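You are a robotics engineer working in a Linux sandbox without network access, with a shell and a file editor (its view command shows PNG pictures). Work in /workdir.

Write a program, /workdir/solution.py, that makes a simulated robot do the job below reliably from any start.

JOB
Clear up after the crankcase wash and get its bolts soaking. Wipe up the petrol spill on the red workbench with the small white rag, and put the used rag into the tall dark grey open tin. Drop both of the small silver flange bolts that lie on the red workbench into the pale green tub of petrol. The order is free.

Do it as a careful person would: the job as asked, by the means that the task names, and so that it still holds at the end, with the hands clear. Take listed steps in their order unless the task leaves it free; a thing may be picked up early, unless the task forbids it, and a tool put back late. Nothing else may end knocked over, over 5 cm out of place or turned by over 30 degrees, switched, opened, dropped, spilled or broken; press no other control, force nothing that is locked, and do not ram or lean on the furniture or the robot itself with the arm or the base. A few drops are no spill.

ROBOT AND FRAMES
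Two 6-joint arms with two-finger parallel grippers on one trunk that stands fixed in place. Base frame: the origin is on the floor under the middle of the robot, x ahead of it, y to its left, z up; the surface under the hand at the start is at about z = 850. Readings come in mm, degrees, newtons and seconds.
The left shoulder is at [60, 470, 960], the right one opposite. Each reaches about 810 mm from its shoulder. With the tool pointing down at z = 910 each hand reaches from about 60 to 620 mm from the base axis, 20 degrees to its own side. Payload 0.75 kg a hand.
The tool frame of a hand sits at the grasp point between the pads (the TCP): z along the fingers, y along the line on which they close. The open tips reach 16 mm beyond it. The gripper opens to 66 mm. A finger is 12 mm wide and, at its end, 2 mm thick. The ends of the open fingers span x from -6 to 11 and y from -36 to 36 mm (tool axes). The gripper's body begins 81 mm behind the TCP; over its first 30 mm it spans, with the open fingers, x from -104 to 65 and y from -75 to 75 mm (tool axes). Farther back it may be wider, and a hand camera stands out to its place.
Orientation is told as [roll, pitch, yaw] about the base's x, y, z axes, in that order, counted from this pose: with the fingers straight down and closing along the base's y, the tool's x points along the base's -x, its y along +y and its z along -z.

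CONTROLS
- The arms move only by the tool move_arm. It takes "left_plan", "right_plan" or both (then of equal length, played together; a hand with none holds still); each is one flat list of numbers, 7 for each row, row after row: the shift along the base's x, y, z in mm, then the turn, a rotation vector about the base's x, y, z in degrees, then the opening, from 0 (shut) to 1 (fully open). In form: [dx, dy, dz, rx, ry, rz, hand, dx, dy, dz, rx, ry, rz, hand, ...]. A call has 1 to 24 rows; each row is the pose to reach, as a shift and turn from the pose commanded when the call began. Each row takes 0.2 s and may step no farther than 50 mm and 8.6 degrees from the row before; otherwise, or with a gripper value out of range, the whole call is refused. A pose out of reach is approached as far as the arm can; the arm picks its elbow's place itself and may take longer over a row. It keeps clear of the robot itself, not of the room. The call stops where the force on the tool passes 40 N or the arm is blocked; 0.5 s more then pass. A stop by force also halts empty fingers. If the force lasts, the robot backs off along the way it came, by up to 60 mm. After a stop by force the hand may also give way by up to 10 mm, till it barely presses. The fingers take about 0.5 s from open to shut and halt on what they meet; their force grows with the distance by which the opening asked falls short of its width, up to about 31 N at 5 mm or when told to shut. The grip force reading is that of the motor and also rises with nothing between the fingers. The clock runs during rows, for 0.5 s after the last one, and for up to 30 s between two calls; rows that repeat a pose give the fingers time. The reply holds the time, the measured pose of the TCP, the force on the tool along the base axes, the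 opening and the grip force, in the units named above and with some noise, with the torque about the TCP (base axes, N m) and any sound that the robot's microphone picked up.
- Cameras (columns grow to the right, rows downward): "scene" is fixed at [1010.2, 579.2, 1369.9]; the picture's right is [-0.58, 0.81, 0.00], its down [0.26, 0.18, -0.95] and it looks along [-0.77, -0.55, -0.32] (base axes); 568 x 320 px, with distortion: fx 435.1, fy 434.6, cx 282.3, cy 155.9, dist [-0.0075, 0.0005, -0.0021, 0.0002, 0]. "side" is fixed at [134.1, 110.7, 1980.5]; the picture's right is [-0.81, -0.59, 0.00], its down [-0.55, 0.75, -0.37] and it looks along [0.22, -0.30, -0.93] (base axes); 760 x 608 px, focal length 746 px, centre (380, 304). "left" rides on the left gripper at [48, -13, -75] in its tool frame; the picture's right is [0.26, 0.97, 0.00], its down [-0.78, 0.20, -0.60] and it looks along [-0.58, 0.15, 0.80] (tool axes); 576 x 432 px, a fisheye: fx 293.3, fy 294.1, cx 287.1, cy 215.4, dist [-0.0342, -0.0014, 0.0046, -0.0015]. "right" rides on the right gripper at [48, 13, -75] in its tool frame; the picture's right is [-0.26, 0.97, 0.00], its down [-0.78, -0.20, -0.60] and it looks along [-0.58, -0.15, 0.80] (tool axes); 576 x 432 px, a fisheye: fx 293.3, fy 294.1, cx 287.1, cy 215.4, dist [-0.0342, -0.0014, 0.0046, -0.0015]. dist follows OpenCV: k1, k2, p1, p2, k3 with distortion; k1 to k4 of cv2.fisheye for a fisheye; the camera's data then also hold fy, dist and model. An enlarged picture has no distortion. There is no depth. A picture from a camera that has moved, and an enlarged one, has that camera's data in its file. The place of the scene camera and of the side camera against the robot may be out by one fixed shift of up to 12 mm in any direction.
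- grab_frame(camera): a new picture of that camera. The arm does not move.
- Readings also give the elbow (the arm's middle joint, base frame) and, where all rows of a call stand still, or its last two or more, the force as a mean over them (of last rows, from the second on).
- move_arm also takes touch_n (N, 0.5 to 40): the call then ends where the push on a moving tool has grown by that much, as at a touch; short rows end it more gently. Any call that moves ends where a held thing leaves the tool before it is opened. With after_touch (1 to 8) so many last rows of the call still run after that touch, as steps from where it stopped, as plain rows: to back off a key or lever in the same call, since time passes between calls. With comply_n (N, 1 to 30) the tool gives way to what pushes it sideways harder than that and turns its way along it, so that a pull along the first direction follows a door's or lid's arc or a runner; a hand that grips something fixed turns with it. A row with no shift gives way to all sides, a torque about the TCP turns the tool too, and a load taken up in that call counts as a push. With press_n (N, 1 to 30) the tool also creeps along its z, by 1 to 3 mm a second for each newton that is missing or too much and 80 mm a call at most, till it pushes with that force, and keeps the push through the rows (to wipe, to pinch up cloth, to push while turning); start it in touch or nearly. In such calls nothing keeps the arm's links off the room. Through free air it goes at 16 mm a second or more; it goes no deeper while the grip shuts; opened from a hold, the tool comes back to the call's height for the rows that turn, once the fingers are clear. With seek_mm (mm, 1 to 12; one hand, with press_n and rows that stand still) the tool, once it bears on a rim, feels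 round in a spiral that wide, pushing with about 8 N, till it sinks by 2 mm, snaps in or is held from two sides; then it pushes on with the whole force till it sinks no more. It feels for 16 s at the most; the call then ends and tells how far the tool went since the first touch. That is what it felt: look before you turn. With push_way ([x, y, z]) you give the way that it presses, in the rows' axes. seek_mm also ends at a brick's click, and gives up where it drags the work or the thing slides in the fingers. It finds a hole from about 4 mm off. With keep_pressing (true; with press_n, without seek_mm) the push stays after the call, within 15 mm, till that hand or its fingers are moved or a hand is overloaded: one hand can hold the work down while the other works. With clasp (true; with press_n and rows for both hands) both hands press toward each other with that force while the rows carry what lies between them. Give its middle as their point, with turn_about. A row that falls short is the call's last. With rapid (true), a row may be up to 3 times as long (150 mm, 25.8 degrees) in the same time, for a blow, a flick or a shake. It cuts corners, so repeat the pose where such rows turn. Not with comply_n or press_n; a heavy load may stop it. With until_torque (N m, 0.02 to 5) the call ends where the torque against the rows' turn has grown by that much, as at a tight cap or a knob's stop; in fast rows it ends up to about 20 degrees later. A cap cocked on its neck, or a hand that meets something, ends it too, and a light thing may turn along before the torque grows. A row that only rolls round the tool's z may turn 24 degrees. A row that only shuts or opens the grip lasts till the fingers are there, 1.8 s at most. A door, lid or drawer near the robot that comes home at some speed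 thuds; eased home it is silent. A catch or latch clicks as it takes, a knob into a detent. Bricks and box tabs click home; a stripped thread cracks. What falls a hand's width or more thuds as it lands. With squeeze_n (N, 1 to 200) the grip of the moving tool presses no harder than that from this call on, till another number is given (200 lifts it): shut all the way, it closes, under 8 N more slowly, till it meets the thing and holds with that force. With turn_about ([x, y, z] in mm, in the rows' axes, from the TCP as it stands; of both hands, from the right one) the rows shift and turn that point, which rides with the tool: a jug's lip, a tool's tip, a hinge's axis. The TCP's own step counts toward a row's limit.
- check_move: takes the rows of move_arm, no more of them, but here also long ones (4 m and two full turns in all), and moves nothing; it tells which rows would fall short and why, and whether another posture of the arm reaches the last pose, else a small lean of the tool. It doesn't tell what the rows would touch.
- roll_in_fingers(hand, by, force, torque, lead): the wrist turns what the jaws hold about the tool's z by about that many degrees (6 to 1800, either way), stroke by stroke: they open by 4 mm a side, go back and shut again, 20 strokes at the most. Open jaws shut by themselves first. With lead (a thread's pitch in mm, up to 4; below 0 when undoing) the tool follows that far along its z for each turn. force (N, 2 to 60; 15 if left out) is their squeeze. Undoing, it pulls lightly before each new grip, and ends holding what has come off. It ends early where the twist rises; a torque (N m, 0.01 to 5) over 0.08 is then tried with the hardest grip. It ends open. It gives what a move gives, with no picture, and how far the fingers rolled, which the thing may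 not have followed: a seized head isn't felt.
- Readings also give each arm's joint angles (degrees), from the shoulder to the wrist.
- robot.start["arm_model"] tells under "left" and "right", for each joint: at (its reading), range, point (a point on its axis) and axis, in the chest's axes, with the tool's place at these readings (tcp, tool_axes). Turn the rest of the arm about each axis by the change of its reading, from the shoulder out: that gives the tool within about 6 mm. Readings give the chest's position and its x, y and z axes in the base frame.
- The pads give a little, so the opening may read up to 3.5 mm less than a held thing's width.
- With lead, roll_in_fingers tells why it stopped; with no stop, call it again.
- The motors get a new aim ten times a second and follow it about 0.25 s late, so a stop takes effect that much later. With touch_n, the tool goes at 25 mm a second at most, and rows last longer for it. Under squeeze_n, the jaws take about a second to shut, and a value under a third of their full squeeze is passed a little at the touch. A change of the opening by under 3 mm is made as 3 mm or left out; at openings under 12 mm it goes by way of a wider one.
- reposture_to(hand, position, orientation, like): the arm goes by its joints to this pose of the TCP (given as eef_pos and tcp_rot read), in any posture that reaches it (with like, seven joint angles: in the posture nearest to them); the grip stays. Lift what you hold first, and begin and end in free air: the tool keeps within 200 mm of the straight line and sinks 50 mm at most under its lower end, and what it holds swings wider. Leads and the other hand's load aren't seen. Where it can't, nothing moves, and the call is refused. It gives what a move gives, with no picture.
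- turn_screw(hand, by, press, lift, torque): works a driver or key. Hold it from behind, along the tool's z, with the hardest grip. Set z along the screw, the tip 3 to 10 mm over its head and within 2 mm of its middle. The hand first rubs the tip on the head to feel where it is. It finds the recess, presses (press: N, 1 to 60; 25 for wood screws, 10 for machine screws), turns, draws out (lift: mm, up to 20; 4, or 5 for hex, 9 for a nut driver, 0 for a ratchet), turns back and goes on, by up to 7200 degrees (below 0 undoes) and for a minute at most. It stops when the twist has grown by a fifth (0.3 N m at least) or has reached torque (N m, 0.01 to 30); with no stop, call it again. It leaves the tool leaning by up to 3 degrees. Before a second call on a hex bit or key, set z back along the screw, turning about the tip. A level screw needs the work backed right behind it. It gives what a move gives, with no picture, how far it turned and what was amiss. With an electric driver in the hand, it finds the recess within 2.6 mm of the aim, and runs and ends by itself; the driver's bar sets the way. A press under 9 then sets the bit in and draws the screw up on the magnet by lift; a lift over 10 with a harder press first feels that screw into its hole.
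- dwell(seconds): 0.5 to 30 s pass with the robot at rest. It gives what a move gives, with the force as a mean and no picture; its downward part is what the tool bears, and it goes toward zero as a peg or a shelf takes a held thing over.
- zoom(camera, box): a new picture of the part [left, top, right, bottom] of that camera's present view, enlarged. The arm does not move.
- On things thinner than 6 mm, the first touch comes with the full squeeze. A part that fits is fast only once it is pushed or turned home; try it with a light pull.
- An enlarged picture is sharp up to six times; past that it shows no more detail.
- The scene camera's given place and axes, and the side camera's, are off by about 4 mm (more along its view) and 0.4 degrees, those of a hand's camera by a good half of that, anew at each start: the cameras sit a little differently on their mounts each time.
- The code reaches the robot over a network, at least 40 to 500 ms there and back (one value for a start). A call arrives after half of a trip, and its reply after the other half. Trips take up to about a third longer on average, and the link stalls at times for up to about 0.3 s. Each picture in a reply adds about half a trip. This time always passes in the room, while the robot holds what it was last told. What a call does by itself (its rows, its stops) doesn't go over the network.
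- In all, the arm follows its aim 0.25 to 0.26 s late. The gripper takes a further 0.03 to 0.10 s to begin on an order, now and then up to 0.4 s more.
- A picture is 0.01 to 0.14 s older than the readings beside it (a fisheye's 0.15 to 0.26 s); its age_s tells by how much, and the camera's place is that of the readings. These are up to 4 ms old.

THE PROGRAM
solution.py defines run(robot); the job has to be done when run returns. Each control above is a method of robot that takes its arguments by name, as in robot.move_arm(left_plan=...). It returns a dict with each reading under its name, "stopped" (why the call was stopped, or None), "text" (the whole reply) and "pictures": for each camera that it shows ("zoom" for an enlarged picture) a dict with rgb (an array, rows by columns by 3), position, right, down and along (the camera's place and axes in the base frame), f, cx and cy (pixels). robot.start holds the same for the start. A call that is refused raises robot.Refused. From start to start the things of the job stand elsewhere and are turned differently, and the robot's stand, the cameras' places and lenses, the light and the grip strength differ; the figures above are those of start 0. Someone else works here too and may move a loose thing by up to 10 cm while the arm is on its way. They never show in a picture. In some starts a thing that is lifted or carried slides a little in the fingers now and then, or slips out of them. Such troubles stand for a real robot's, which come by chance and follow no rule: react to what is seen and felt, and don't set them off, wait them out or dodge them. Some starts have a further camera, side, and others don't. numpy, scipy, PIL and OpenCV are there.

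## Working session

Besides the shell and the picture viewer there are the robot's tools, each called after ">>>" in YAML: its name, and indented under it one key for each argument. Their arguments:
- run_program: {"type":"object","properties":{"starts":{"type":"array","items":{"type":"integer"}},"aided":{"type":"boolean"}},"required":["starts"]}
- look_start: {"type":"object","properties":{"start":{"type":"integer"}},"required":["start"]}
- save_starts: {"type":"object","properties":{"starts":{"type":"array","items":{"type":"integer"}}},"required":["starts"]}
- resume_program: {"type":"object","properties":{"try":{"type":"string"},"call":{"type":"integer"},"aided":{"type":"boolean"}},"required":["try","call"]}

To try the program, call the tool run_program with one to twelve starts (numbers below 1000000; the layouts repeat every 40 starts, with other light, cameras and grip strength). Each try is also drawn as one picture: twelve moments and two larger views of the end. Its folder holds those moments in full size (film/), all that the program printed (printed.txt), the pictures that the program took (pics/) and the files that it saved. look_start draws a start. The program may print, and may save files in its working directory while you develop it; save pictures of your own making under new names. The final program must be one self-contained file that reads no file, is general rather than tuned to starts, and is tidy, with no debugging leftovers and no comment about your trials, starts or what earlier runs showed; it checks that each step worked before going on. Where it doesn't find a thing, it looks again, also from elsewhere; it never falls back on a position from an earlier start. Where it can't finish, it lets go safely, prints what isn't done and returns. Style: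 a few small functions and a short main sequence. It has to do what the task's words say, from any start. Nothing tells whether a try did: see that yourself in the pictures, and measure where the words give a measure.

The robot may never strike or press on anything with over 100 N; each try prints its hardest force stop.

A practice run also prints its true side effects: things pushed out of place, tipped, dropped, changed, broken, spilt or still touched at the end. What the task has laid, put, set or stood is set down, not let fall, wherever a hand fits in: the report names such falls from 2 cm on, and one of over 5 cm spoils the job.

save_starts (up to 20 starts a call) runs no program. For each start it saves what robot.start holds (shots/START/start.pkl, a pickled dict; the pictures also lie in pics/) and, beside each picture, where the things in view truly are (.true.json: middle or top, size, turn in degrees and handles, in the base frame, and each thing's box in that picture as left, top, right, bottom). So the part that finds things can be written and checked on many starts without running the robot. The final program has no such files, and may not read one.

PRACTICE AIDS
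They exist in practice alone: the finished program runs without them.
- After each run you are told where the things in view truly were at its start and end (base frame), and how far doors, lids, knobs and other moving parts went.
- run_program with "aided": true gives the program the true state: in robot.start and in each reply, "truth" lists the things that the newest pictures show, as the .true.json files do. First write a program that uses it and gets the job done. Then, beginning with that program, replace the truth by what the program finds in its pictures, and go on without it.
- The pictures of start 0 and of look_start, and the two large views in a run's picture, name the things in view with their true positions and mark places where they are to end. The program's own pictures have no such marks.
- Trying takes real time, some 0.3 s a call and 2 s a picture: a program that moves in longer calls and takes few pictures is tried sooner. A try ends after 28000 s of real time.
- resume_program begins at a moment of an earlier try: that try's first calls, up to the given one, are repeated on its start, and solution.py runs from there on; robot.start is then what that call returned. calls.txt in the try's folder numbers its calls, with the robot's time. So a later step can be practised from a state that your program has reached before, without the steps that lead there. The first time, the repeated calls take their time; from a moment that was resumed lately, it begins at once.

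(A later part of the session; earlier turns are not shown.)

```bash
cd /workdir; cat src/a_vision.py src/b_find.py
```

```text
"""Wipe up the petrol spill, put the rag into the tin and drop both bolts into the tub.

The arms' readings are some degrees off, so every hand-camera picture is matched to a map of the
bench's mottled top. That gives the true pose of the hand, and all moves are aimed with it.
Lengths are in mm, angles in degrees, places in the base frame.
"""
import contextlib
import itertools

import cv2
import numpy as np
from scipy import ndimage
from scipy.optimize import least_squares
from scipy.spatial.transform import Rotation as Rot

BENCH_Z = 850.0
MAP_LOW, MAP_HIGH = np.array([140.0, -640.0]), np.array([800.0, 660.0])  # mapped part of the bench
TIP = 16.0  # the fingertips reach this far beyond the TCP
FULL_OPENING = 66.0
FINGER_HULLS = [  # one finger in tool axes, y counted from its pad
    [(7, -1, 17), (-5, -1, 17), (7, 4, 17), (-5, 4, 17), (17, 0, -45), (19, 30, -36), (-26, 1, -70), (-26, 30, -70)],
    [(20, 8, -30), (20, 34, -32), (14, 46, -50), (22, 8, -50), (10, 46, -75), (-26, 1, -70), (-26, 44, -75)]]


class Upset(Exception):
    """Something is not as expected, so the bench has to be looked over anew."""


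# ---------------------------------------------------------------- pictures and the map

def distance(a, b):
    """Between places, as seen from above."""
    return np.linalg.norm(np.asarray(a)[..., :2] - np.asarray(b)[..., :2], axis=-1)


def blur(image, sigma):
    return cv2.GaussianBlur(np.asarray(image, np.float32), (0, 0), sigma)


def disc(radius):
    size = 2 * int(round(radius)) + 1
    return cv2.getStructuringElement(cv2.MORPH_ELLIPSE, (size, size))


def grow(mask, radius):
    """The mask widened by the radius, or narrowed if that is negative."""
    return (cv2.dilate if radius > 0 else cv2.erode)(mask.astype(np.uint8), disc(abs(radius))) > 0


def masked_blur(image, mask, sigma):
    weight = mask[..., None] if image.ndim == 3 else mask
    total = blur(mask, sigma) + 1e-4
    return blur(image * weight, sigma) / (total[..., None] if image.ndim == 3 else total)


def map_grid(step, z=BENCH_Z, near=None, reach=0):
    """A level grid of points over the whole map, or within some reach of a place."""
    low, high = (MAP_LOW, MAP_HIGH) if near is None else (near[:2] - reach, near[:2] + reach)
    x, y = np.meshgrid(*(np.arange(a, b, step, dtype=np.float32) for a, b in zip(low, high)), indexing="ij")
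    return np.stack([x, y, np.full_like(x, z)], -1)


def balanced(rgb, clear):
    """The colours scaled so that the bench's grey is about (1, 1, 1), whatever the light."""
    r, g, b = blur(rgb, 2)[clear].T + 2
    red = (r > 1.25 * g) & (r < 2.6 * g) & (abs(b - g) < 0.17 * g) & (g > 25)
    if red.sum() < 500:
        return (rgb + np.float32(2)) / 80
    level, blue = np.median(g[red]), np.median(b[red] / g[red])
    return (rgb + np.float32(2)) / np.float32([level / blue, level, level * blue])


class View:
    """A fisheye picture from a hand, with the camera's pose as read and as corrected."""

    def __init__(self, picture, in_the_way):
        self.focal = np.array([picture["f"], picture["fy"]])
        self.centre = np.array([picture["cx"], picture["cy"]])
        self.dist = [float(k) for k in picture["dist"]]
        self.read_pos = np.array(picture["position"], float)
        self.read_rot = Rot.from_matrix(np.array([picture[k] for k in ("right", "down", "along")]).T)
        self.fitted = False  # to the map
        self.correct(np.zeros(6))
        hidden = np.zeros(picture["rgb"].shape[:2], np.uint8)
        for corners in in_the_way:
            edges = np.vstack([np.linspace(a, b, 6) for a, b in itertools.combinations(corners, 2)])
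            cv2.fillConvexPoly(hidden, cv2.convexHull(self.project(edges).astype(np.int32)), 1)
        rows, cols = np.indices(hidden.shape)
        self.clear = ~grow(hidden, 6) & (np.hypot(cols - self.centre[0], rows - self.centre[1]) < 0.98 * self.focal[0])
        self.rgb = balanced(picture["rgb"], self.clear)

    def correct(self, error):
        """Set the pose: the reading shifted by error[:3] and turned by error[3:]."""
        self.error = np.array(error, float)
        self.pos = self.read_pos + error[:3]
        self.axes = (Rot.from_rotvec(error[3:], degrees=True) * self.read_rot).as_matrix()

    def _stretch(self, angle):
        a2, k = angle * angle, self.dist
        return 1 + a2 * (k[0] + a2 * (k[1] + a2 * (k[2] + a2 * k[3])))

    def project(self, points):
        q = (points - self.pos.astype(points.dtype)) @ self.axes.astype(points.dtype)
        radius = np.hypot(q[..., 0], q[..., 1]) + 1e-6
        angle = np.minimum(np.arctan2(radius, q[..., 2]), 1.5)
        return q[..., :2] * (angle * self._stretch(angle) / radius)[..., None] * self.focal + self.centre

    def rays(self, pixels):
        """Unit rays in the camera's own axes."""
        flat = (np.asarray(pixels, float) - self.centre) / self.focal
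        angle = radius = np.linalg.norm(flat, axis=-1, keepdims=True) + 1e-9
        for _ in range(5):
            angle = radius / self._stretch(angle)
        return np.concatenate([flat / radius * np.sin(angle), np.cos(angle)], -1)

    def land(self, rays, z=BENCH_Z):
        """Where the rays meet the height z."""
        way = rays @ self.axes.T
        return self.pos + way * (z - self.pos[2]) / np.minimum(way[..., 2:], -0.02)

    def shows(self, mask, points):
        """Whether each point of a grid falls on the picture's mask."""
        return cv2.remap(mask.astype(np.uint8), self.project(points).astype(np.float32), None, cv2.INTER_NEAREST) > 0

    def from_above(self, grid, slant=2.2):
        """The picture laid onto a level grid of points, and the mask of the points that it shows."""
        pixels = self.project(grid).astype(np.float32)
        height = self.pos[2] - grid[0, 0, 2]
        steep = np.hypot(grid[..., 0] - self.pos[0], grid[..., 1] - self.pos[1]) < slant * height
        seen = cv2.remap(self.clear.astype(np.uint8), pixels, None, cv2.INTER_NEAREST) > 0
        return cv2.remap(self.rgb, pixels, None, cv2.INTER_LINEAR, borderMode=cv2.BORDER_REPLICATE), seen & steep


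def bench_coloured(rgb, seen):
    """Red to grey, and about as bright as the bench."""
    r, g, b = np.moveaxis(rgb, -1, 0)
    return seen & (r > 0.88 * g) & (r < 2.7 * g) & (abs(b - g) < 0.17 * g) & (g > 0.55) & (g < 1.7)


def texture(view, step):
    """The bench's pattern as the view shows it, free of lighting; zero elsewhere."""
    rgb, seen = view.from_above(map_grid(step))
    bench = grow(bench_coloured(blur(rgb, 1), seen), -2)
    log = np.log(rgb + 0.1)
    bands = np.stack([log[..., 0] - log[..., 1], log[..., 1]], -1)
    detail = masked_blur(bands, bench, 1.2) - masked_blur(bands, bench, 7)
    return np.tanh(detail / np.float32([0.05, 0.06])) * bench[..., None]


def match(first, second, step, reach):
    """Pairs of bench points at which two textures show the same spot, sought within the reach."""
    half, gap, far = 16, 6, int(reach / step)
    padded = np.pad(second, ((far, far), (far, far), (0, 0)))
    filled = [cv2.blur((t[..., 0] != 0).astype(np.float32), (2 * half, 2 * half)) for t in (first, second)]
    usable = (filled[0] > 0.6) & (ndimage.maximum_filter(filled[1], far) > 0.6)
    spots = np.argwhere(usable[half:-half:gap, half:-half:gap]) * gap + half
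    pairs = []
    for i, j in spots[np.random.default_rng(0).permutation(len(spots))[:160]]:
        patch = first[i - half:i + half + 1, j - half:j + half + 1]
        score = cv2.matchTemplate(padded[i - half:i + half + 2 * far + 1, j - half:j + half + 2 * far + 1], patch,
                                  cv2.TM_SQDIFF)
        score = 1 - score / (2 * np.sum(patch ** 2))
        _, best, _, (v, u) = cv2.minMaxLoc(score)
        if best > 0.6 and 0 < u < 2 * far and 0 < v < 2 * far:
            fine = [(a - c) / (2 * (a + c - 2 * best) - 1e-9)
                    for a, _, c in (score[u - 1:u + 2, v], score[u, v - 1:v + 2])]
            pairs.append([(i, j), (i + u - far + fine[0], j + v - far + fine[1])])
    if len(pairs) < 16:
        return None
    pairs = np.array(pairs, float) * step + MAP_LOW
    warp, agree = cv2.findHomography(pairs[:, 0], pairs[:, 1], cv2.RANSAC, 1.2 * step)
    if warp is None or agree.sum() < 16:
        return None
    return np.dstack([pairs, np.full((len(pairs), 2), BENCH_Z)])[agree.ravel() > 0]


def misfit(view, rays, points):
    """How far the view's rays pass from the points, in pixels."""
    way = (points - view.pos) @ view.axes
    return (np.cross(way / np.linalg.norm(way, axis=1, keepdims=True), rays) * view.focal[0]).ravel()


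def solve_poses(views, residuals):
    """Correct the views so that the residuals vanish, staying near the readings."""
    def cost(errors):
        for view, error in zip(views, errors.reshape(-1, 6)):
            view.correct(error)
        found = residuals()
        return np.concatenate([found / (1 + found ** 2) ** 0.25, (errors.reshape(-1, 6) / [8, 8, 4, 4, 4, 4]).ravel()])
    cost(least_squares(cost, np.concatenate([v.error for v in views]), max_nfev=15).x)


def build_map(views):
    """Fit the views to one another. Gives those that fit and their joint textures, by step."""
    for step, reach in ((2.5, 110), (2.5, 30), (1.5, 8)):
        textures, links = [texture(v, step) for v in views], []
        for (a, ta), (b, tb) in itertools.combinations(zip(views, textures), 2):
            pairs = match(ta, tb, step, reach) if distance(a.pos, b.pos) < 500 else None
            if pairs is not None:
                links.append((a, a.rays(a.project(pairs[:60, 0])), b, b.rays(b.project(pairs[:60, 1]))))
        if not links:
            return [], {}
        solve_poses(views, lambda: np.concatenate([misfit(a, ra, b.land(rb)) for a, ra, b, rb in links]))
    views = [v for v in views if any(v in (a, b) for a, _, b, _ in links)]
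    joint = {}
    for step in (2.5, 1.5):
        textures = [texture(v, step) for v in views]
        weights = [(t != 0) * (300 / np.linalg.norm(map_grid(step) - v.pos, axis=-1, keepdims=True)) ** 4
                   for t, v in zip(textures, views)]
        joint[step] = (sum(t * w for t, w in zip(textures, weights)) / (sum(weights) + 1e-9)).astype(np.float32)
    return views, joint


def locate(view, joint):
    """Correct one view against the map; it stays as it was if it doesn't fit."""
    before = view.error
    for step, reach in ((2.5, 70), (1.5, 20), (1.5, 6)):
        pairs = match(texture(view, step), joint[step], step, reach)
        view.fitted = pairs is not None
        if view.fitted:
            rays = view.rays(view.project(pairs[:, 0]))
            solve_poses([view], lambda: misfit(view, rays, pairs[:, 1]))
    if not view.fitted:
        view.correct(before)


# ---------------------------------------------------------------- finding things

class Container:
    """An open cylinder on the bench; colour tells the pixels that may be its inside."""

    def __init__(self, name, radius, height, colour):
        self.name, self.radius, self.top, self.colour = name, radius, BENCH_Z + height, colour
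        self.centre = None

    def likeness(self, views, grid):
        """For each point of the grid: how well a light rim round a plain inside is centred there."""
        step = grid[1, 0, 0] - grid[0, 0, 0]
        off_rim = np.hypot(*np.meshgrid(*[np.arange(-50, 51) * step] * 2)) - self.radius
        ring, inside = (np.float32(k / k.sum()) for k in (np.exp(-(off_rim / 2) ** 2), abs(off_rim + 10) < 4))
        sums = np.zeros((4,) + grid.shape[:2], np.float32)
        for view in views:
            rgb, seen = view.from_above(grid, 3.0)
            coloured = self.colour(*np.moveaxis(rgb, -1, 0))
            ridge = cv2.morphologyEx(np.log(rgb[..., :2].min(-1) + 0.2), cv2.MORPH_TOPHAT, disc(3))
            edge = around(grow(grow(coloured & (rgb[..., 1] > 1.1), -2), 2), -1, 0)
            rim = cv2.dilate(np.clip((ridge - 0.05) / 0.1, edge, 1), disc(1)) * grow(seen, -3)
            layers = (rim, ring), (seen, ring), ((coloured & seen) * (1 - rim), inside), (seen, inside)
            sums += [cv2.filter2D(np.float32(layer), -1, kernel) for layer, kernel in layers]
        unseen = 0.04 * (len(views) + 1)  # a place that few views show counts less
        return sums[0] / (sums[1] + unseen) * sums[2] / (sums[3] + unseen)

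    def find(self, views, within=None):
        """Seek it all over the bench, or within some mm of its place; tells whether it was seen."""
        grid = map_grid(1.5, self.top) if within is None else map_grid(1.5, self.top, self.centre, within + 80)
        score = self.likeness(views, grid)
        if within is not None:
            score *= distance(grid, self.centre) < within
        found = score.max() > 0.27
        if found:
            self.centre = grid[np.unravel_index(score.argmax(), score.shape)][:2].astype(float)
        return found

    def hides(self, view, grid):
        """The points of the grid that lie behind it for this view."""
        hidden = np.zeros(grid.shape[:2], bool)
        for z in np.linspace(BENCH_Z, min(self.top + 3, view.pos[2] - 10), 10):
            share = float((z - BENCH_Z) / (view.pos[2] - BENCH_Z))
            offset = grid[..., :2] * (1 - share) + (view.pos[:2] * share - self.centre).astype(np.float32)
            hidden |= np.hypot(offset[..., 0], offset[..., 1]) < self.radius + 4
        return hidden


def dark_grey(r, g, b):
    return (g < 1.1) & (r < 1.25 * g) & (r > 0.8 * g)


def pale_green_or_amber(r, g, b):
    """Also the white among it, where the light is too strong for the camera."""
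    plain = (g > 1.05 * r) & (g < 1.7 * r) & (g > 0.98 * b) & (g > 0.9) | (r > 1.5 * g) & (b < 0.86 * g)
    return plain | grow(grow(plain, -3), 36) & (g > 1.7) & (r < 1.1 * g)


def rag_coloured(rgb, least):
    """White or, once it is wet, beige; and at least so many times as bright as the bench."""
    r, g, b = np.moveaxis(blur(rgb, 0.7), -1, 0)
    return (g > least) & (r > 0.85 * g) & (r < 1.22 * g) & (b > 0.6 * g)


def brighter(channel, seen, width):
    """By how much each point is brighter than the bench around it (log ratio)."""
    level = np.where(seen, np.clip(channel * 70, 1, 255), 70).astype(np.uint8)
    return np.log((level + 4.0) / (cv2.medianBlur(level, width) + 4.0))


def patches(mask, grid, least, most):
    """Each patch of the mask with an area in that range: a window round it, its mask there, its points."""
    step = grid[1, 0, 0] - grid[0, 0, 0]
    _, labels, stats, _ = cv2.connectedComponentsWithStats(mask.astype(np.uint8))
    for label, (left, top, width, height, area) in enumerate(stats[1:], 1):
        if least <= area * step ** 2 <= most:
            window = np.s_[max(top - 20, 0):top + height + 20, max(left - 20, 0):left + width + 20]
            inside = labels[window] == label
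            yield window, inside, grid[window][inside][:, :2].astype(float)


def mask_of(points, grid):
    """The cells of the grid on which the points lie."""
    mask = np.zeros(grid.shape[:2], bool)
    cells = np.rint((np.reshape(points, (-1, 2)) - grid[0, 0, :2]) / (grid[1, 0, 0] - grid[0, 0, 0])).astype(int)
    mask[tuple(cells[((cells >= 0) & (cells < mask.shape)).all(1)].T)] = True
    return mask


def around(mask, inner, outer):
    return grow(mask, outer) & ~grow(mask, inner)


def long_axis(points):
    """Middle, heading, length and width of a patch of points."""
    axes = np.linalg.eigh(np.cov(points.T))[1][:, ::-1]
    low, high = (points @ axes).min(0), (points @ axes).max(0)
    middle = axes @ [(low[0] + high[0]) / 2, (points @ axes)[:, 1].mean()]
    return middle, np.degrees(np.arctan2(axes[1, 0], axes[0, 0])), *(high - low)


class Bench:
    """What is known of the bench: its map, where the things of the job are and where there is room."""
    VOXEL = 10.0

    def __init__(self):
        self.tin, self.tub = Container("tin", 61, 150, dark_grey), Container("tub", 46.5, 85, pale_green_or_amber)
        self.joint, self.front, self.others, self.clearance = {}, MAP_LOW[0], None, None
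        self.bolts, self.rag, self.spill, self.surveys, self.doubted = [], None, None, 0, {}

    @property
    def containers(self):
        return [c for c in (self.tin, self.tub) if c.centre is not None]

    def evidence(self, views, grid, measure):
        """The means over the views of some measures of the bench seen from above; near views count most."""
        total, weights = 0.0, 1e-9
        for view in views:
            rgb, seen = view.from_above(grid)
            for container in self.containers:
                seen &= ~container.hides(view, grid)
            weight = seen * (300 / np.linalg.norm(grid - view.pos.astype(np.float32), axis=-1)) ** 4
            total, weights = total + np.float32(measure(rgb, seen)) * weight, weights + weight
        return total / weights

    def update(self, views):
        """Find everything in the views of a survey."""
        for container in (self.tin, self.tub):
            if not container.find(views):
                container.centre = None
        grid = map_grid(2.0)
        seen, bare, red = self.evidence(views, grid, lambda rgb, seen: [
            seen, bench_coloured(rgb, seen), bench_coloured(rgb, seen) & (rgb[..., 0] > 1.25 * rgb[..., 1])])
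        self.front = grid[np.argmax(red.mean(1) > 0.2), 0, 0]
        self.rag = self.find_rag(views)
        if self.others is None and self.rag is not None:
            rag = mask_of(self.rag, grid)
            self.others = grow(grow((seen > 0.5) & (bare < 0.3) & ~grow(rag, 4), -3), 7) & ~rag
        if self.spill is None:
            self.spill = self.find_spill(views)
        self.bolts = [bolt for bolt in self.find_bolts(views, map_grid(1.0, BENCH_Z + 5))
                      if self.others is None or not self.others[mask_of(bolt[0], grid)].any()]
        self.carve(views)

    def find_bolts(self, views, grid):
        """Middle, heading and score of the short bright streaks on the bare bench, the clearest first."""
        shine, bare = self.evidence(views, grid, lambda rgb, seen: [
            np.clip(brighter(rgb[..., 1], seen, 25), 0, 0.6), bench_coloured(rgb, seen)])
        bare[self.gaps(grid)[0] < 15] = 1  # in a container's shadow, or hidden by it
        found, bolts = [], []
        for limit in (0.12, 0.2, 0.3):
            for window, mask, points in patches(grow(grow(shine > limit, 2), -2), grid, 90, 520):
                middle, heading, length, width = long_axis(points)
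                ring = around(mask, 3, 12)
                contrast = np.percentile(shine[window][mask], 75) - 4 * shine[window][ring].mean()
                if 26 < length < 50 and width < 17 and bare[window][ring].mean() > 0.6 and middle[0] > self.front:
                    found.append((contrast - 0.01 * abs(length - 39), middle, heading))
        for score, middle, heading in sorted(found, key=lambda bolt: -bolt[0]):
            if score > 0.3 and all(distance(middle, other[0]) > 15 for other in bolts):
                bolts.append((middle, heading, score))
        return bolts

    def find_rag(self, views):
        """The points of the patch that is pale in all views and stands out best from what is round it."""
        grid, fresh = map_grid(2.0), self.others is None
        pale, smooth = self.evidence(views, grid, lambda rgb, seen: [
            rag_coloured(rgb, 1.75 if fresh else 1.5),
            cv2.morphologyEx(np.log(blur(rgb[..., 1], 0.7)), cv2.MORPH_GRADIENT, disc(1)) < 0.15])
        if fresh:  # it still lies flat, and the other pale things are not known yet
            solid, least = grow((pale > 0.75) & (smooth > 0.75), -2), 3000
        else:
            solid, least = grow(grow(pale > 0.6, 3), -3) & ~self.others, 700
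        found = [(pale[window][mask].mean() - pale[window][around(mask, 4, 9)].mean(), points)
                 for window, mask, points in patches(grow(grow(solid, -5), 5), grid, least, 12000)]
        score, points = max(found, key=lambda patch: patch[0], default=(0, None))
        return points if score > 0.6 else None

    def rag_in_place(self, view):
        """Whether most of what a close view shows of the rag's place is still pale, if shaded by the hand."""
        grid = map_grid(2.0, near=self.rag.mean(0), reach=70)
        pale, seen = self.evidence([view], grid, lambda rgb, seen: [rag_coloured(rgb, 1.25), seen])
        place = mask_of(self.rag, grid)
        return pale[place].sum() >= 0.62 * seen[place].sum()

    def doubt(self, name, place):
        """A close look has missed a thing: an upset, unless a survey has confirmed this place since the last doubt."""
        before, self.doubted[name] = self.doubted.get(name), place
        if before is None or distance(before, place) > 10:
            raise Upset(f"the {name} is no longer where it was")

    def sheen(self, views, grid):
        """Per point: how much lighter it is than the bench round it, how red, how bare, and if it is seen."""
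        width = int(160 / (grid[1, 0, 0] - grid[0, 0, 0])) + 1
        return self.evidence(views, grid, lambda rgb, seen: [
            np.clip(brighter(blur(rgb[..., 1], 0.7), seen, width), -0.1, 0.4), np.log(rgb[..., 0] / rgb[..., 1]),
            bench_coloured(rgb, seen), seen])

    def find_spill(self, views):
        """The points of the light, pinkish patch that stands out best from the bare bench."""
        grid = map_grid(2.0)
        light, red, bare, seen = self.sheen(views, grid)
        found = []
        for window, mask, points in patches(grow(grow(light > 0.14, -4), 4), grid, 2500, 15000):
            ring = around(mask, 2, 8) & (seen[window] > 0.5)
            if ring.any() and bare[window][ring].mean() > 0.9 and points[:, 0].min() > self.front:
                found.append((light[window][mask].mean() - light[window][ring].mean()
                              + 2 * np.median(red[window][mask]), points))
        score, points = max(found, key=lambda patch: patch[0], default=(0, None))
        return points if score > 0.3 else None

    def still_wet(self, views):
        """The points of the spill that are still wet, and the share of the spill that the views show."""
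        grid = map_grid(1.0, near=self.spill.mean(0), reach=130)
        light, _, _, seen = self.sheen(views, grid)
        spill = mask_of(self.spill, grid)
        wet = grow(grow((light > 0.2) & grow(spill, 15), -3), 3)
        return grid[wet][:, :2].astype(float), (seen[grow(spill, 12)] > 0.5).mean()

    def carve(self, views):
        """Work out the distance to the other things: what no view sees the bench through may be solid."""
        masks = [grow(bench_coloured(blur(view.rgb, 1.5), view.clear), -4) for view in views]
        grid = map_grid(self.VOXEL)
        solid = [(grid[..., 0] > self.front + 20) & np.any([view.shows(view.clear, grid) for view in views], 0)]
        for container in self.containers:
            solid[0] &= distance(grid, container.centre) > container.radius + 25
        for z in np.arange(BENCH_Z, BENCH_Z + 500, self.VOXEL):
            through = [view.shows(mask, map_grid(self.VOXEL, z)) for view, mask in zip(views, masks)]
            solid.append(solid[-1] & ~np.any(through, 0) & (z < BENCH_Z + 290))
        self.clearance = ndimage.distance_transform_edt(~np.dstack(solid[1:])) * self.VOXEL

    def gaps(self, points):
        """From each point to the nearest container's wall, and to the nearest other thing."""
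        walls = others = np.full(points.shape[:-1], 500.0)
        for c in self.containers:
            walls = np.minimum(walls, np.hypot(distance(points, c.centre) - c.radius, (points[..., 2] - c.top).clip(0)))
        if self.clearance is not None:
            cells = (points - [*MAP_LOW, BENCH_Z]) / self.VOXEL
            others = ndimage.map_coordinates(self.clearance, np.moveaxis(cells, -1, 0), order=1, mode="nearest")
        return walls, others
```

```bash
cd /workdir; cat src/c_move.py src/d_task.py
```

```text
# ---------------------------------------------------------------- moving the arms
# A pose is the place of the fingertips and a stance: the hand's lean toward x and toward y, and its yaw.

DOWN = Rot.from_euler("y", 180, degrees=True)
UPPER_ARM, FOREARM, WRIST = 306.0, 300.0, 216.0  # the last is from the wrist to the fingertips
EASY_REACH, REACH = 545.0, 585.0  # from shoulder to wrist; a stretched arm reads its friction as a large force
ROOM = 24.0  # wanted between the arm and a container
TIGHT = 15.0  # a pose that lacks more room or reach than this is not used
HANG = {"rag": 70.0, "bolt": 22.0, None: 0.0}  # how far a load may reach below the fingertips
EMPTY = 0.4  # shut fingers that read less than this hold nothing
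FINGER_BALLS = np.array([(0, 2, 10, 6), (2, 7, -8, 10), (3, 14, -30, 15), (-3, 20, -55, 24)], float)  # x, y, z, radius
BODY_BALLS = np.array([(x, y, -96, 15) for x in (-30, 10, 50) for y in (-60, -20, 20, 60)]
                      + [(x, y, -96, 15) for x in (-60, -89) for y in (-25, 25)]
                      + [(48, 0, -85, 25), (0, -35, -135, 40), (0, 35, -135, 40), (0, 0, -195, 48)], float)


def turn_of(poses):
    poses = np.asarray(poses, float)
    lean, yaw = poses[..., [4, 3, 5]] * [-1, 1, 0], poses[..., 3:] * [0, 0, 1]
    return Rot.from_rotvec(lean, degrees=True) * Rot.from_rotvec(yaw, degrees=True) * DOWN


def way(degrees):
    return np.array([np.cos(np.radians(degrees)), np.sin(np.radians(degrees))])


def at_height(pose, z):
    return np.array([*pose[:2], z, *pose[3:]])


def in_steps(poses, step):
    """The path through the poses, after the first, in steps of at most that many mm and 7 degrees."""
    path = []
    for a, b in zip(poses, poses[1:]):
        turn = np.linalg.norm((b - a)[3:5]) + abs((b - a)[5])
        count = int(max(np.linalg.norm((b - a)[:3]) / step, turn / 7)) + 1
        path.extend(np.linspace(a, b, count + 1)[1:])


def pitch_of(stances):
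    """The part of the lean that keeps both fingertips at the same height."""
    return np.sum(stances[..., :2] * way(stances[..., 2]).T, -1)


def level_stances(yaws, rolls=(0,)):
    """Stances in which both fingertips are at the same height."""
    return np.array([[*(pitch * way(yaw) + roll * way(yaw + 90)), yaw]
                     for yaw in yaws for pitch in range(-45, 46, 5) for roll in rolls])


FREE_STANCES = np.array([[*(lean * way(side)), yaw] for yaw in range(-180, 181, 30) for lean in (0, 12, 24, 36, 48)
                         for side in range(0, 360 if lean else 1, 30)])


class Arm:
    """One arm, with the correction that turns its readings into the true pose of the hand."""

    def __init__(self, robot, bench, name):
        self.robot, self.bench, self.name = robot, bench, name
        self.side = 1 if name == "left" else -1
        self.shoulder = np.add(robot.start["arm_model"][name]["point"][1], robot.start["chest position"])
        self.offset, self.twist = np.zeros(3), Rot.identity()
        self.opening, self.load, self.grip_pitch, self.reach = FULL_OPENING, None, 0.0, REACH
        self.read(robot.start)

    def read(self, reply):
        self.tcp, self.width = np.array(reply[f"{self.name}_eef_pos"]), reply[f"{self.name}_width"]
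        self.turn = Rot.from_euler("xyz", reply[f"{self.name}_tcp_rot"], degrees=True) * DOWN

    def azimuth(self, places):
        return np.degrees(np.arctan2(places[..., 1] - self.shoulder[1], places[..., 0] - self.shoulder[0]))

    @property
    def pose(self):
        turn = self.twist * self.turn
        tip, back = self.tcp + self.offset + turn.apply([0, 0, TIP]), turn.apply([0, 0, -1])
        lean = back[:2] / (np.linalg.norm(back[:2]) + 1e-9) * np.degrees(np.arccos(min(back[2], 1)))
        yaw = (turn_of([0, 0, 0, *lean, 0]).inv() * turn).as_rotvec(degrees=True)[2]
        return np.array([*tip, *lean, self.azimuth(tip) + (180 - yaw - self.azimuth(tip)) % 360 - 180])

    @property
    def release_opening(self):
        return max(self.width + 10, 26.0) if self.opening == 0 else 26.0

    def strain(self, poses, opening):
        """By how many mm each pose lacks reach or room."""
        axes = turn_of(poses).as_matrix()
        wrist = poses[:, :3] - WRIST * axes[..., 2]
        out, span = wrist - self.shoulder, np.linalg.norm(wrist - self.shoulder, axis=1)
        rise = np.arcsin(out[:, 2] / span) + np.arccos(
            np.clip((UPPER_ARM ** 2 + span ** 2 - FOREARM ** 2) / (2 * UPPER_ARM * span), -1, 1))
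        elbow = self.shoulder + UPPER_ARM * np.c_[(way(self.azimuth(wrist)) * np.cos(rise)).T, np.sin(rise)]
        bend = np.degrees(np.arccos(np.clip(np.sum((wrist - elbow) * axes[..., 2], 1) / FOREARM, -1, 1)))
        beyond = np.max([span - self.reach, bend - 120, 20 - bend, abs(poses[:, 5] - self.azimuth(wrist)) - 140], 0)
        fingers = FINGER_BALLS + [0, opening / 2, 0, 0]
        balls = np.vstack([fingers, fingers * [1, -1, 1, 1], BODY_BALLS])
        points = np.hstack([poses[:, None, :3] + (balls[:, :3] - [0, 0, TIP]) @ axes.transpose(0, 2, 1),
                            wrist[:, None] + np.array([[0.15], [0.3], [0.5], [0.7]]) * (elbow - wrist)[:, None]])
        radii, body = np.r_[balls[:, 3], [38] * 4], np.s_[:, 2 * len(fingers):]
        walls, others = (gap - radii for gap in self.bench.gaps(points))
        gap = np.minimum(walls.min(1), (points[..., 2] - radii - BENCH_Z)[body].min(1))
        return (3 * beyond.clip(0) + 0.1 * (span - EASY_REACH).clip(0)
                + (ROOM - gap).clip(0) + 0.4 * (ROOM - others[body].min(1)).clip(0))

    def plan(self, places, stances, opening, steadiness=0.3):
        """The poses at a row of places that are best off for reach, room and sight; their strains and mean cost."""
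        poses = np.dstack(np.broadcast_arrays(np.array(places)[:, None], stances[None]))
        strains = self.strain(poses.reshape(-1, 6), opening).reshape(poses.shape[:2])
        glance = np.degrees(np.arccos(-turn_of(poses[0]).apply([-0.6, 0, 0.8])[:, 2]))
        costs = (strains + strains ** 2 / 20 + 0.12 * distance(stances, [0, 0]) + 0.15 * (glance - 50).clip(0)
                 + 0.02 * abs(stances[:, 2] - self.azimuth(poses[0, 0])))
        change = steadiness * np.linalg.norm(stances[:, None] - stances, axis=-1)
        for i in range(len(costs) - 2, -1, -1):
            costs[i] += (costs[i + 1] + change).min(1)
        chosen = [costs[0].argmin()]
        for row in costs[1:]:
            chosen.append((row + change[chosen[-1]]).argmin())
        index = np.arange(len(chosen)), chosen
        return poses[index], strains[index], costs[0].min() / len(costs)

    def within_reach(self, pose):
        """The pose drawn toward the shoulder, if it is too far out."""
        out = pose[:3] - turn_of(pose).apply([0, 0, WRIST]) - self.shoulder
        share = np.sqrt(max(self.reach ** 2 - out[2] ** 2, 0)) / np.hypot(*out[:2])
        return pose - np.r_[out[:2] * max(1 - share, 0), 0, 0, 0, 0]

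    def follow(self, poses, step=35, hold=1, **options):
        """Move through the poses. Raises Upset if the arm is stopped or loses its load."""
        path = in_steps([self.pose, *poses], step)
        path = np.vstack([path] + [path[-1]] * hold)
        tcp, turn = self.tcp, self.turn
        for part in np.array_split(path, (len(path) + 19) // 20):
            tcps = part[:, :3] - turn_of(part).apply([0, 0, TIP]) - self.offset
            turns = self.twist.inv() * turn_of(part)
            rows = np.c_[tcps - tcp, (turns * turn.inv()).as_rotvec(degrees=True),
                         np.full(len(part), self.opening / FULL_OPENING)]
            try:
                reply = self.robot.move_arm(**{f"{self.name}_plan": rows.ravel().tolist()}, **options)
            except self.robot.Refused as refusal:
                raise Upset(f"a move was refused: {refusal}") from refusal
            self.read(reply)
            tcp, turn = tcps[-1], turns[-1]
            if self.load and self.width < EMPTY:
                lost, self.load = self.load, None
                raise Upset(f"the {lost} slipped out of the fingers")
            if reply["stopped"]:
                self.reach = max(self.reach - 15, EASY_REACH)
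                raise Upset(f"the {self.name} arm was stopped: {reply['stopped']}")

    def press(self, poses, force, **options):
        self.follow(poses, press_n=force, push_way=[0, 0, -1], **options)

    def touch_down(self, pose, force):
        """Come down close above the bench, then on till the fingers press on it."""
        for _ in range(3):
            if self.pose[2] > BENCH_Z + 10:
                self.follow([at_height(pose, BENCH_Z + 6)], step=15)
        self.press([self.pose], force, hold=6)

    def lift(self, height):
        self.follow([self.within_reach(at_height(self.pose, BENCH_Z + height))], step=20)

    def go(self, goal):
        """Rise, cross and come down to the goal, by the lowest route that has room."""
        start, routes = self.pose, []
        for extra, share in itertools.product(range(0, 241, 30), (0.5, 0.15, 0.85)):
            height = max(start[2], goal[2]) + extra
            up, down = (self.within_reach(at_height(pose, height)) for pose in (start, goal))
            turning = np.r_[(up + down)[:3] / 2, up[3:] + share * (down - up)[3:]]
            path = in_steps([start, up, turning, down, goal], 15)
            under = self.bench.gaps(path[:, :3] - [0, 0, HANG[self.load]])[0]
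            lack = self.strain(path, self.opening) + (ROOM + HANG[self.load] / 3 - under).clip(0)
            routes.append((np.sum(lack ** 2) / 20 + extra / 10 + abs(share - 0.5), [up], [turning, down], [goal]))
        for leg in min(routes, key=lambda route: route[0])[1:]:
            if np.linalg.norm(leg[-1] - self.pose) > 4:
                self.follow(leg)

    def hover(self, pose, height, least_opening):
        """Go above the pose, with the fingers as far open and out of the picture as there is room for."""
        above = self.within_reach(at_height(pose, BENCH_Z + height))
        openings = np.linspace(FULL_OPENING, least_opening, 4)
        self.opening = min(openings, key=lambda opening: self.strain(above[None], opening)[0] // 5)
        self.go(above)

    def look(self, mask_rag=True):
        """Take a picture with the hand's camera and correct the hand's pose by it, if it fits the map."""
        picture = self.robot.grab_frame(camera=self.name)["pictures"][self.name]
        in_the_way = [self.tcp + self.turn.apply((np.array(hull) + [0, self.width / 2, 0]) * [1, side, 1])
                      for hull in FINGER_HULLS for side in (-1, 1)]
        if self.load == "rag" and mask_rag:
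            in_the_way.append(self.tcp + np.array([[*(radius * way(angle)), z] for angle in range(0, 360, 60)
                                                   for radius, z in ((20, -10), (55, -80))]))
        view = View(picture, in_the_way)
        lever = view.read_pos - self.tcp
        view.correct(np.r_[self.offset + self.twist.apply(lever) - lever, self.twist.as_rotvec(degrees=True)])
        if self.bench.joint:
            locate(view, self.bench.joint)
        self.twist = Rot.from_rotvec(view.error[3:], degrees=True)
        self.offset = view.pos - self.twist.apply(lever) - self.tcp
        return view

    def let_go(self):
        self.load, self.opening = None, min(self.release_opening, FULL_OPENING)
        self.follow([self.pose], hold=4)

    def park(self):
        rest = np.array([300.0, self.side * 470.0, 1140.0, 0, 0, 0])
        if np.linalg.norm(self.pose - rest) > 30:
            self.go(rest)


# ---------------------------------------------------------------- skills

SURVEY = [(290, 400, 1104, 0, 10), (280, 130, 1094, 20, 10), (390, 160, 1074, 15, 0),  # x, y, z, yaw, lean; left arm
          (350, 140, 1074, 75, 8), (370, 310, 1094, 75, 12), (350, 470, 1104, 75, 12)]
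RAG_OPENING = 40.0
LEVEL_STANCES = level_stances(range(-180, 181, 10))


def survey(bench, arms):
    """Look the bench over with both hands, from somewhat other places each time, and find everything."""
    views, vary = [], (0, 1, -1)[bench.surveys % 3]
    bench.surveys += 1
    for arm in arms:
        if not arm.load and arm.opening == 0:
            arm.let_go()
        arm.park()
    for arm in arms:
        arm.opening = 0.0 if arm.load else FULL_OPENING
        for x, y, z, yaw, lean in SURVEY:
            yaw = -arm.side * (yaw + 12 * vary)
            place = x - 15 * abs(vary), arm.side * (y + 25 * vary), z + HANG[arm.load] / 2
            arm.go(arm.within_reach(np.r_[place, lean * way(yaw), yaw]))
            views.append(arm.look())
        arm.park()
    if bench.joint:
        views = [view for view in views if view.fitted]
    else:
        views, bench.joint = build_map(views)
    if not views:
        raise Upset("the bench was not recognised")
    bench.update(views)
    if len(bench.containers) < 2:
        raise Upset("the tin or the tub was not seen")
    if any(arm.load for arm in arms):  # the load itself shows in the pictures
        bench.bolts, bench.rag = [], None


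def plan_landing(arm, place, stances, opening, limit=TIGHT):
    """The pose in which to come down on a place of the bench, and its cost; no pose if there is no way."""
    poses, strains, cost = arm.plan([[*place, BENCH_Z + up] for up in (0, 30, 60)], stances, opening, steadiness=9)
    return (poses[0], cost) if strains.max() < limit else (None, np.inf)


def plan_delivery(arm, container, load):
    """The poses from above a container down into it, as deep as there is room, and their cost."""
    heights = np.r_[container.top + HANG[load] + 22, np.arange(container.top, BENCH_Z + 60, -10)[:7]]
    limits = np.where(heights < container.top, 0.75 * TIGHT, TIGHT)  # the soft arm may sink deeper than told
    tilts = abs(pitch_of(FREE_STANCES) - arm.grip_pitch)
    for most_tilt in (13, 180) if arm.load == "bolt" else (180,):  # one that falls aslant may stand out of the petrol
        poses, strains, cost = arm.plan([[*container.centre, z] for z in heights], FREE_STANCES[tilts < most_tilt],
                                        arm.release_opening - 6)
        count = np.argmax(np.r_[strains >= limits, True])
        if count > 1:
            return poses[:count], min(cost, 40)
    return None, np.inf


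def choose_arm(arms, cost_to_take, cost_to_bring):
    """The arm that is best placed to take a thing and bring it where it is needed; the other one parks."""
    costs = [2 * cost_to_take(arm) + min(cost_to_bring(arm), 100) for arm in arms]
    if min(costs) == np.inf:
        raise Upset("no hand gets at the thing")
    arms[1 - int(np.argmin(costs))].park()
    return arms[int(np.argmin(costs))]


def pinch(arm, pose, opening, force, load):
    """Come down on the bench, shut the fingers there and lift; checks that they hold something."""
    arm.opening = opening
    arm.touch_down(pose, force)
    arm.opening = 0.0
    arm.press([arm.pose], force, hold=5)
    arm.lift(80)
    if arm.width < EMPTY:
        raise Upset(f"the fingers missed the {load}")
    arm.load, arm.grip_pitch = load, pitch_of(pose[3:])


def plan_bolt_grip(arm, place, heading):
    """Pose, cost and opening for a bolt: across its shank or, close by a container, aslant or by its ends."""
    for skews, opening, limit, penalty in (((0,), 28, TIGHT, 0), ((-30, 30), 28, TIGHT, 20), ((90,), 54, ROOM, 60)):
        yaws = [heading + skew + half_turns for skew in skews for half_turns in range(-360, 361, 180)]
        pose, cost = plan_landing(arm, place, level_stances(yaws, (0, -6, 6)), opening, limit)
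        if pose is not None:
            break
    return pose, cost + penalty, opening


def take_bolt(bench, arms, missing):
    """Pick up the handiest bolt, aiming anew at each look on the way down; one look may miss it behind a finger."""
    if not bench.bolts:
        raise Upset("a bolt was not seen")
    costs = [min(plan_bolt_grip(arm, *bolt[:2])[1] for arm in arms) for bolt in bench.bolts[:missing]]
    place, heading, _ = bench.bolts.pop(np.argmin(costs))
    arm = choose_arm(arms, lambda arm: plan_bolt_grip(arm, place, heading)[1],
                     lambda arm: plan_delivery(arm, bench.tub, "bolt")[1])
    pose, _, opening = plan_bolt_grip(arm, place, heading)
    for height in (80, 35):
        for _ in range(2):
            arm.hover(pose, height, opening)
            seen = [middle for middle, turn, _ in bench.find_bolts([arm.look()], map_grid(1.0, BENCH_Z + 5, place, 70))
                    if distance(middle, place) < 14 and abs(way(turn) @ way(heading)) > 0.95]
            if seen:
                pose[:2] = seen[0]
                break
        else:
            raise Upset("the bolt is no longer where it was")
    pinch(arm, pose, opening, 2, "bolt")
    return arm


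def take_rag(bench, arms, cost_to_bring):
    """Pinch up the rag at its middle, or somewhat nearer if that is hard to reach."""
    def plan(arm):
        nearer = -way(arm.azimuth(middle)) * np.sqrt(len(bench.rag)) / 4
        plans = [plan_landing(arm, middle + n * nearer, LEVEL_STANCES, RAG_OPENING) for n in range(3)]
        return min(((pose, cost + 5 * n) for n, (pose, cost) in enumerate(plans)), key=lambda plan: plan[1])

    if bench.rag is None:
        raise Upset("the rag was not seen")
    middle = bench.rag.mean(0)
    arm = choose_arm(arms, lambda arm: plan(arm)[1], cost_to_bring)
    pose = plan(arm)[0]
    for height in (100, 45):
        arm.hover(pose, height, RAG_OPENING)
        if not bench.rag_in_place(arm.look()):
            bench.doubt("rag", middle)
    pinch(arm, pose, RAG_OPENING, 6, "rag")
    bench.rag = None
    return arm


def set_down(bench, arms, arm):
    """Lay the load on a free spot of the bench that both arms reach."""
    spots = map_grid(10.0).reshape(-1, 3)
    room = [spots[:, 0] - bench.front + 20, bench.gaps(spots)[1]]
    room += [distance(spots, container.centre) - container.radius - 30 for container in bench.containers]
    room += [650 - distance(spots, each.shoulder) for each in arms]
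    room += [distance(spots, bolt[0]) for bolt in bench.bolts]
    pose, _ = plan_landing(arm, spots[np.argmax(np.min(room, 0)), :2], LEVEL_STANCES, arm.release_opening)
    if pose is None:
        raise Upset("there is no free spot on the bench")
    arm.go(at_height(pose, BENCH_Z + 70))
    arm.look()
    arm.touch_down(pose, 2)
    arm.let_go()
    arm.lift(90)


def deliver(bench, arms, arm, container):
    """Lower the load into the container and let go there, or leave it for the other arm."""
    for checked in (False, True):
        poses, _ = plan_delivery(arm, container, arm.load)
        if poses is None:
            set_down(bench, arms, arm)
            raise Upset(f"the {container.name} is out of this arm's reach")
        arm.go(poses[0])
        if not checked and not container.find([arm.look(mask_rag=False)], within=25):
            bench.doubt(container.name, container.centre)
    try:
        arm.follow(poses[1:], step=15)
    except Upset:
        if arm.load:  # else it has slipped out over the container's mouth, which is as good
            raise
    arm.let_go()
    arm.follow(poses[-2::-1], step=15)


def lanes(bench, wet, direction):
    """A to-and-fro path on the bench over the wet points that keeps off the containers."""
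    axes = np.array([way(direction), way(direction + 90)])
    along, across = axes @ wet.T
    places = []
    for lane, offset in enumerate(np.linspace(across.min() - 5, across.max() + 5, int(np.ptp(across) / 17) + 2)):
        near = along[abs(across - offset) < 14]
        if len(near):
            stops = np.linspace(near.min() - 20, near.max() + 20, int(np.ptp(near) / 14) + 4)
            places += [[stop, offset] @ axes for stop in stops[::-1 if lane % 2 else 1]]
    places = np.array(places)
    for c in bench.containers:
        places = c.centre + (places - c.centre) * ((c.radius + 32) / distance(places, c.centre)).clip(1)[:, None]
    return np.c_[places, np.full(len(places), BENCH_Z + 2)]


def rub(bench, arms, arm, wet, direction):
    """Press the rag on the bench and pass it once over the wet points, or leave it for the other arm."""
    poses, strains, _ = arm.plan(lanes(bench, wet, direction), FREE_STANCES, 3)
    if np.mean(strains < TIGHT) < 0.6:
        set_down(bench, arms, arm)
        raise Upset("the spill is out of this arm's reach")
    poses = poses[strains < TIGHT]
    arm.go(at_height(poses[0], BENCH_Z + 70))
    arm.look()
    arm.touch_down(poses[0], 3)
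    arm.press([at_height(pose, arm.pose[2]) for pose in poses], 3, step=18)
    arm.lift(100)


def wet_points(bench, arm):
    """Look at the spill past the hanging rag, from as many sides as it takes; gives what is still wet."""
    middle, views = bench.spill.mean(0), []
    plans = [arm.plan([[*(middle - 140 * way(yaw + 97 * arm.side)), BENCH_Z + 125]], level_stances([yaw]), 3)
             for yaw in range(-180, 181, 30)]
    for poses, strains, _ in sorted(plans, key=lambda plan: plan[2])[:4]:
        if strains[0] < TIGHT:
            arm.go(poses[0])
            views.append(arm.look())
            wet, share = bench.still_wet(views)
            if share > 0.95 or len(wet):
                return wet
    raise Upset("the place of the spill could not be seen")


# ---------------------------------------------------------------- the job

class Job:
    """The steps of the job and how far they have got. A step that is done does nothing."""

    def __init__(self, robot):
        self.bench = Bench()
        self.arms = [Arm(robot, self.bench, name) for name in ("right", "left")]
        self.up_to_date = False
        self.soaked, self.rubs, self.wiped, self.binned = 0, 0, False, False

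    def holder(self, load):
        return next((arm for arm in self.arms if arm.load == load), None)

    def attempt(self, step):
        """Try a step a few times, looking the bench over after each upset; if it fails, lay the load down."""
        for _ in range(6):
            try:
                if not self.up_to_date:
                    survey(self.bench, self.arms)
                    self.up_to_date = True
                return step()
            except Upset as upset:
                print(f"Looking again: {upset}.")
                self.up_to_date = False
        for arm in self.arms * 2:
            if arm.load:
                with contextlib.suppress(Upset):
                    set_down(self.bench, self.arms, arm)

    def soak_bolts(self):
        while self.soaked < 2:
            arm = self.holder("bolt") or take_bolt(self.bench, self.arms, 2 - self.soaked)
            deliver(self.bench, self.arms, arm, self.bench.tub)
            self.soaked += 1

    def wipe_spill(self):
        """Two passes over the whole spill, then more over whatever is left of it."""
        bench = self.bench
        if self.wiped or self.binned:
            return
        if bench.spill is None:
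            raise Upset("the spill was not seen")
        arm = self.holder("rag") or take_rag(
            bench, self.arms, lambda arm: 3 * plan_landing(arm, bench.spill.mean(0), FREE_STANCES, 3)[1])
        wet = bench.spill
        while not self.wiped and self.rubs < 12:
            if self.rubs >= 2:
                before, wet = len(wet), wet_points(bench, arm)
                self.wiped = not len(wet) or 0.7 * before < len(wet) < 200  # a speck that stays is a mark in the top
            if not self.wiped:
                rub(bench, self.arms, arm, wet, (0, 90, 45, 135)[self.rubs % 4])
                self.rubs += 1

    def bin_rag(self):
        bench = self.bench
        if self.rubs and not self.binned:
            arm = self.holder("rag") or take_rag(bench, self.arms, lambda arm: plan_delivery(arm, bench.tin, "rag")[1])
            deliver(bench, self.arms, arm, bench.tin)
            self.binned = True
        self.up_to_date = False

    def review(self):
        """Whatever still lies on the bench is not done, whatever the fingers felt."""
        bench = self.bench
        self.soaked = min(self.soaked, max(2 - sum(score > 0.38 for _, _, score in bench.bolts), 0))
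        if bench.rag is not None and distance(bench.rag.mean(0), bench.tin.centre) < 200:
            self.binned = False

    def finish(self):
        for arm in self.arms:
            with contextlib.suppress(Upset):
                arm.park()
        left = [text for text, done in ((f"{2 - self.soaked} bolt(s) not in the tub", self.soaked == 2),
                                        ("the spill is not wiped up", self.wiped),
                                        ("the rag is not in the tin", self.binned)) if not done]
        print("Not done: " + "; ".join(left) + "." if left else "All done.")


def run(robot):
    job = Job(robot)
    for _ in range(2):
        for step in (job.soak_bolts, job.wipe_spill, job.bin_rag, job.review):
            job.attempt(step)
        if job.soaked == 2 and job.binned:
            break
    job.finish()
```

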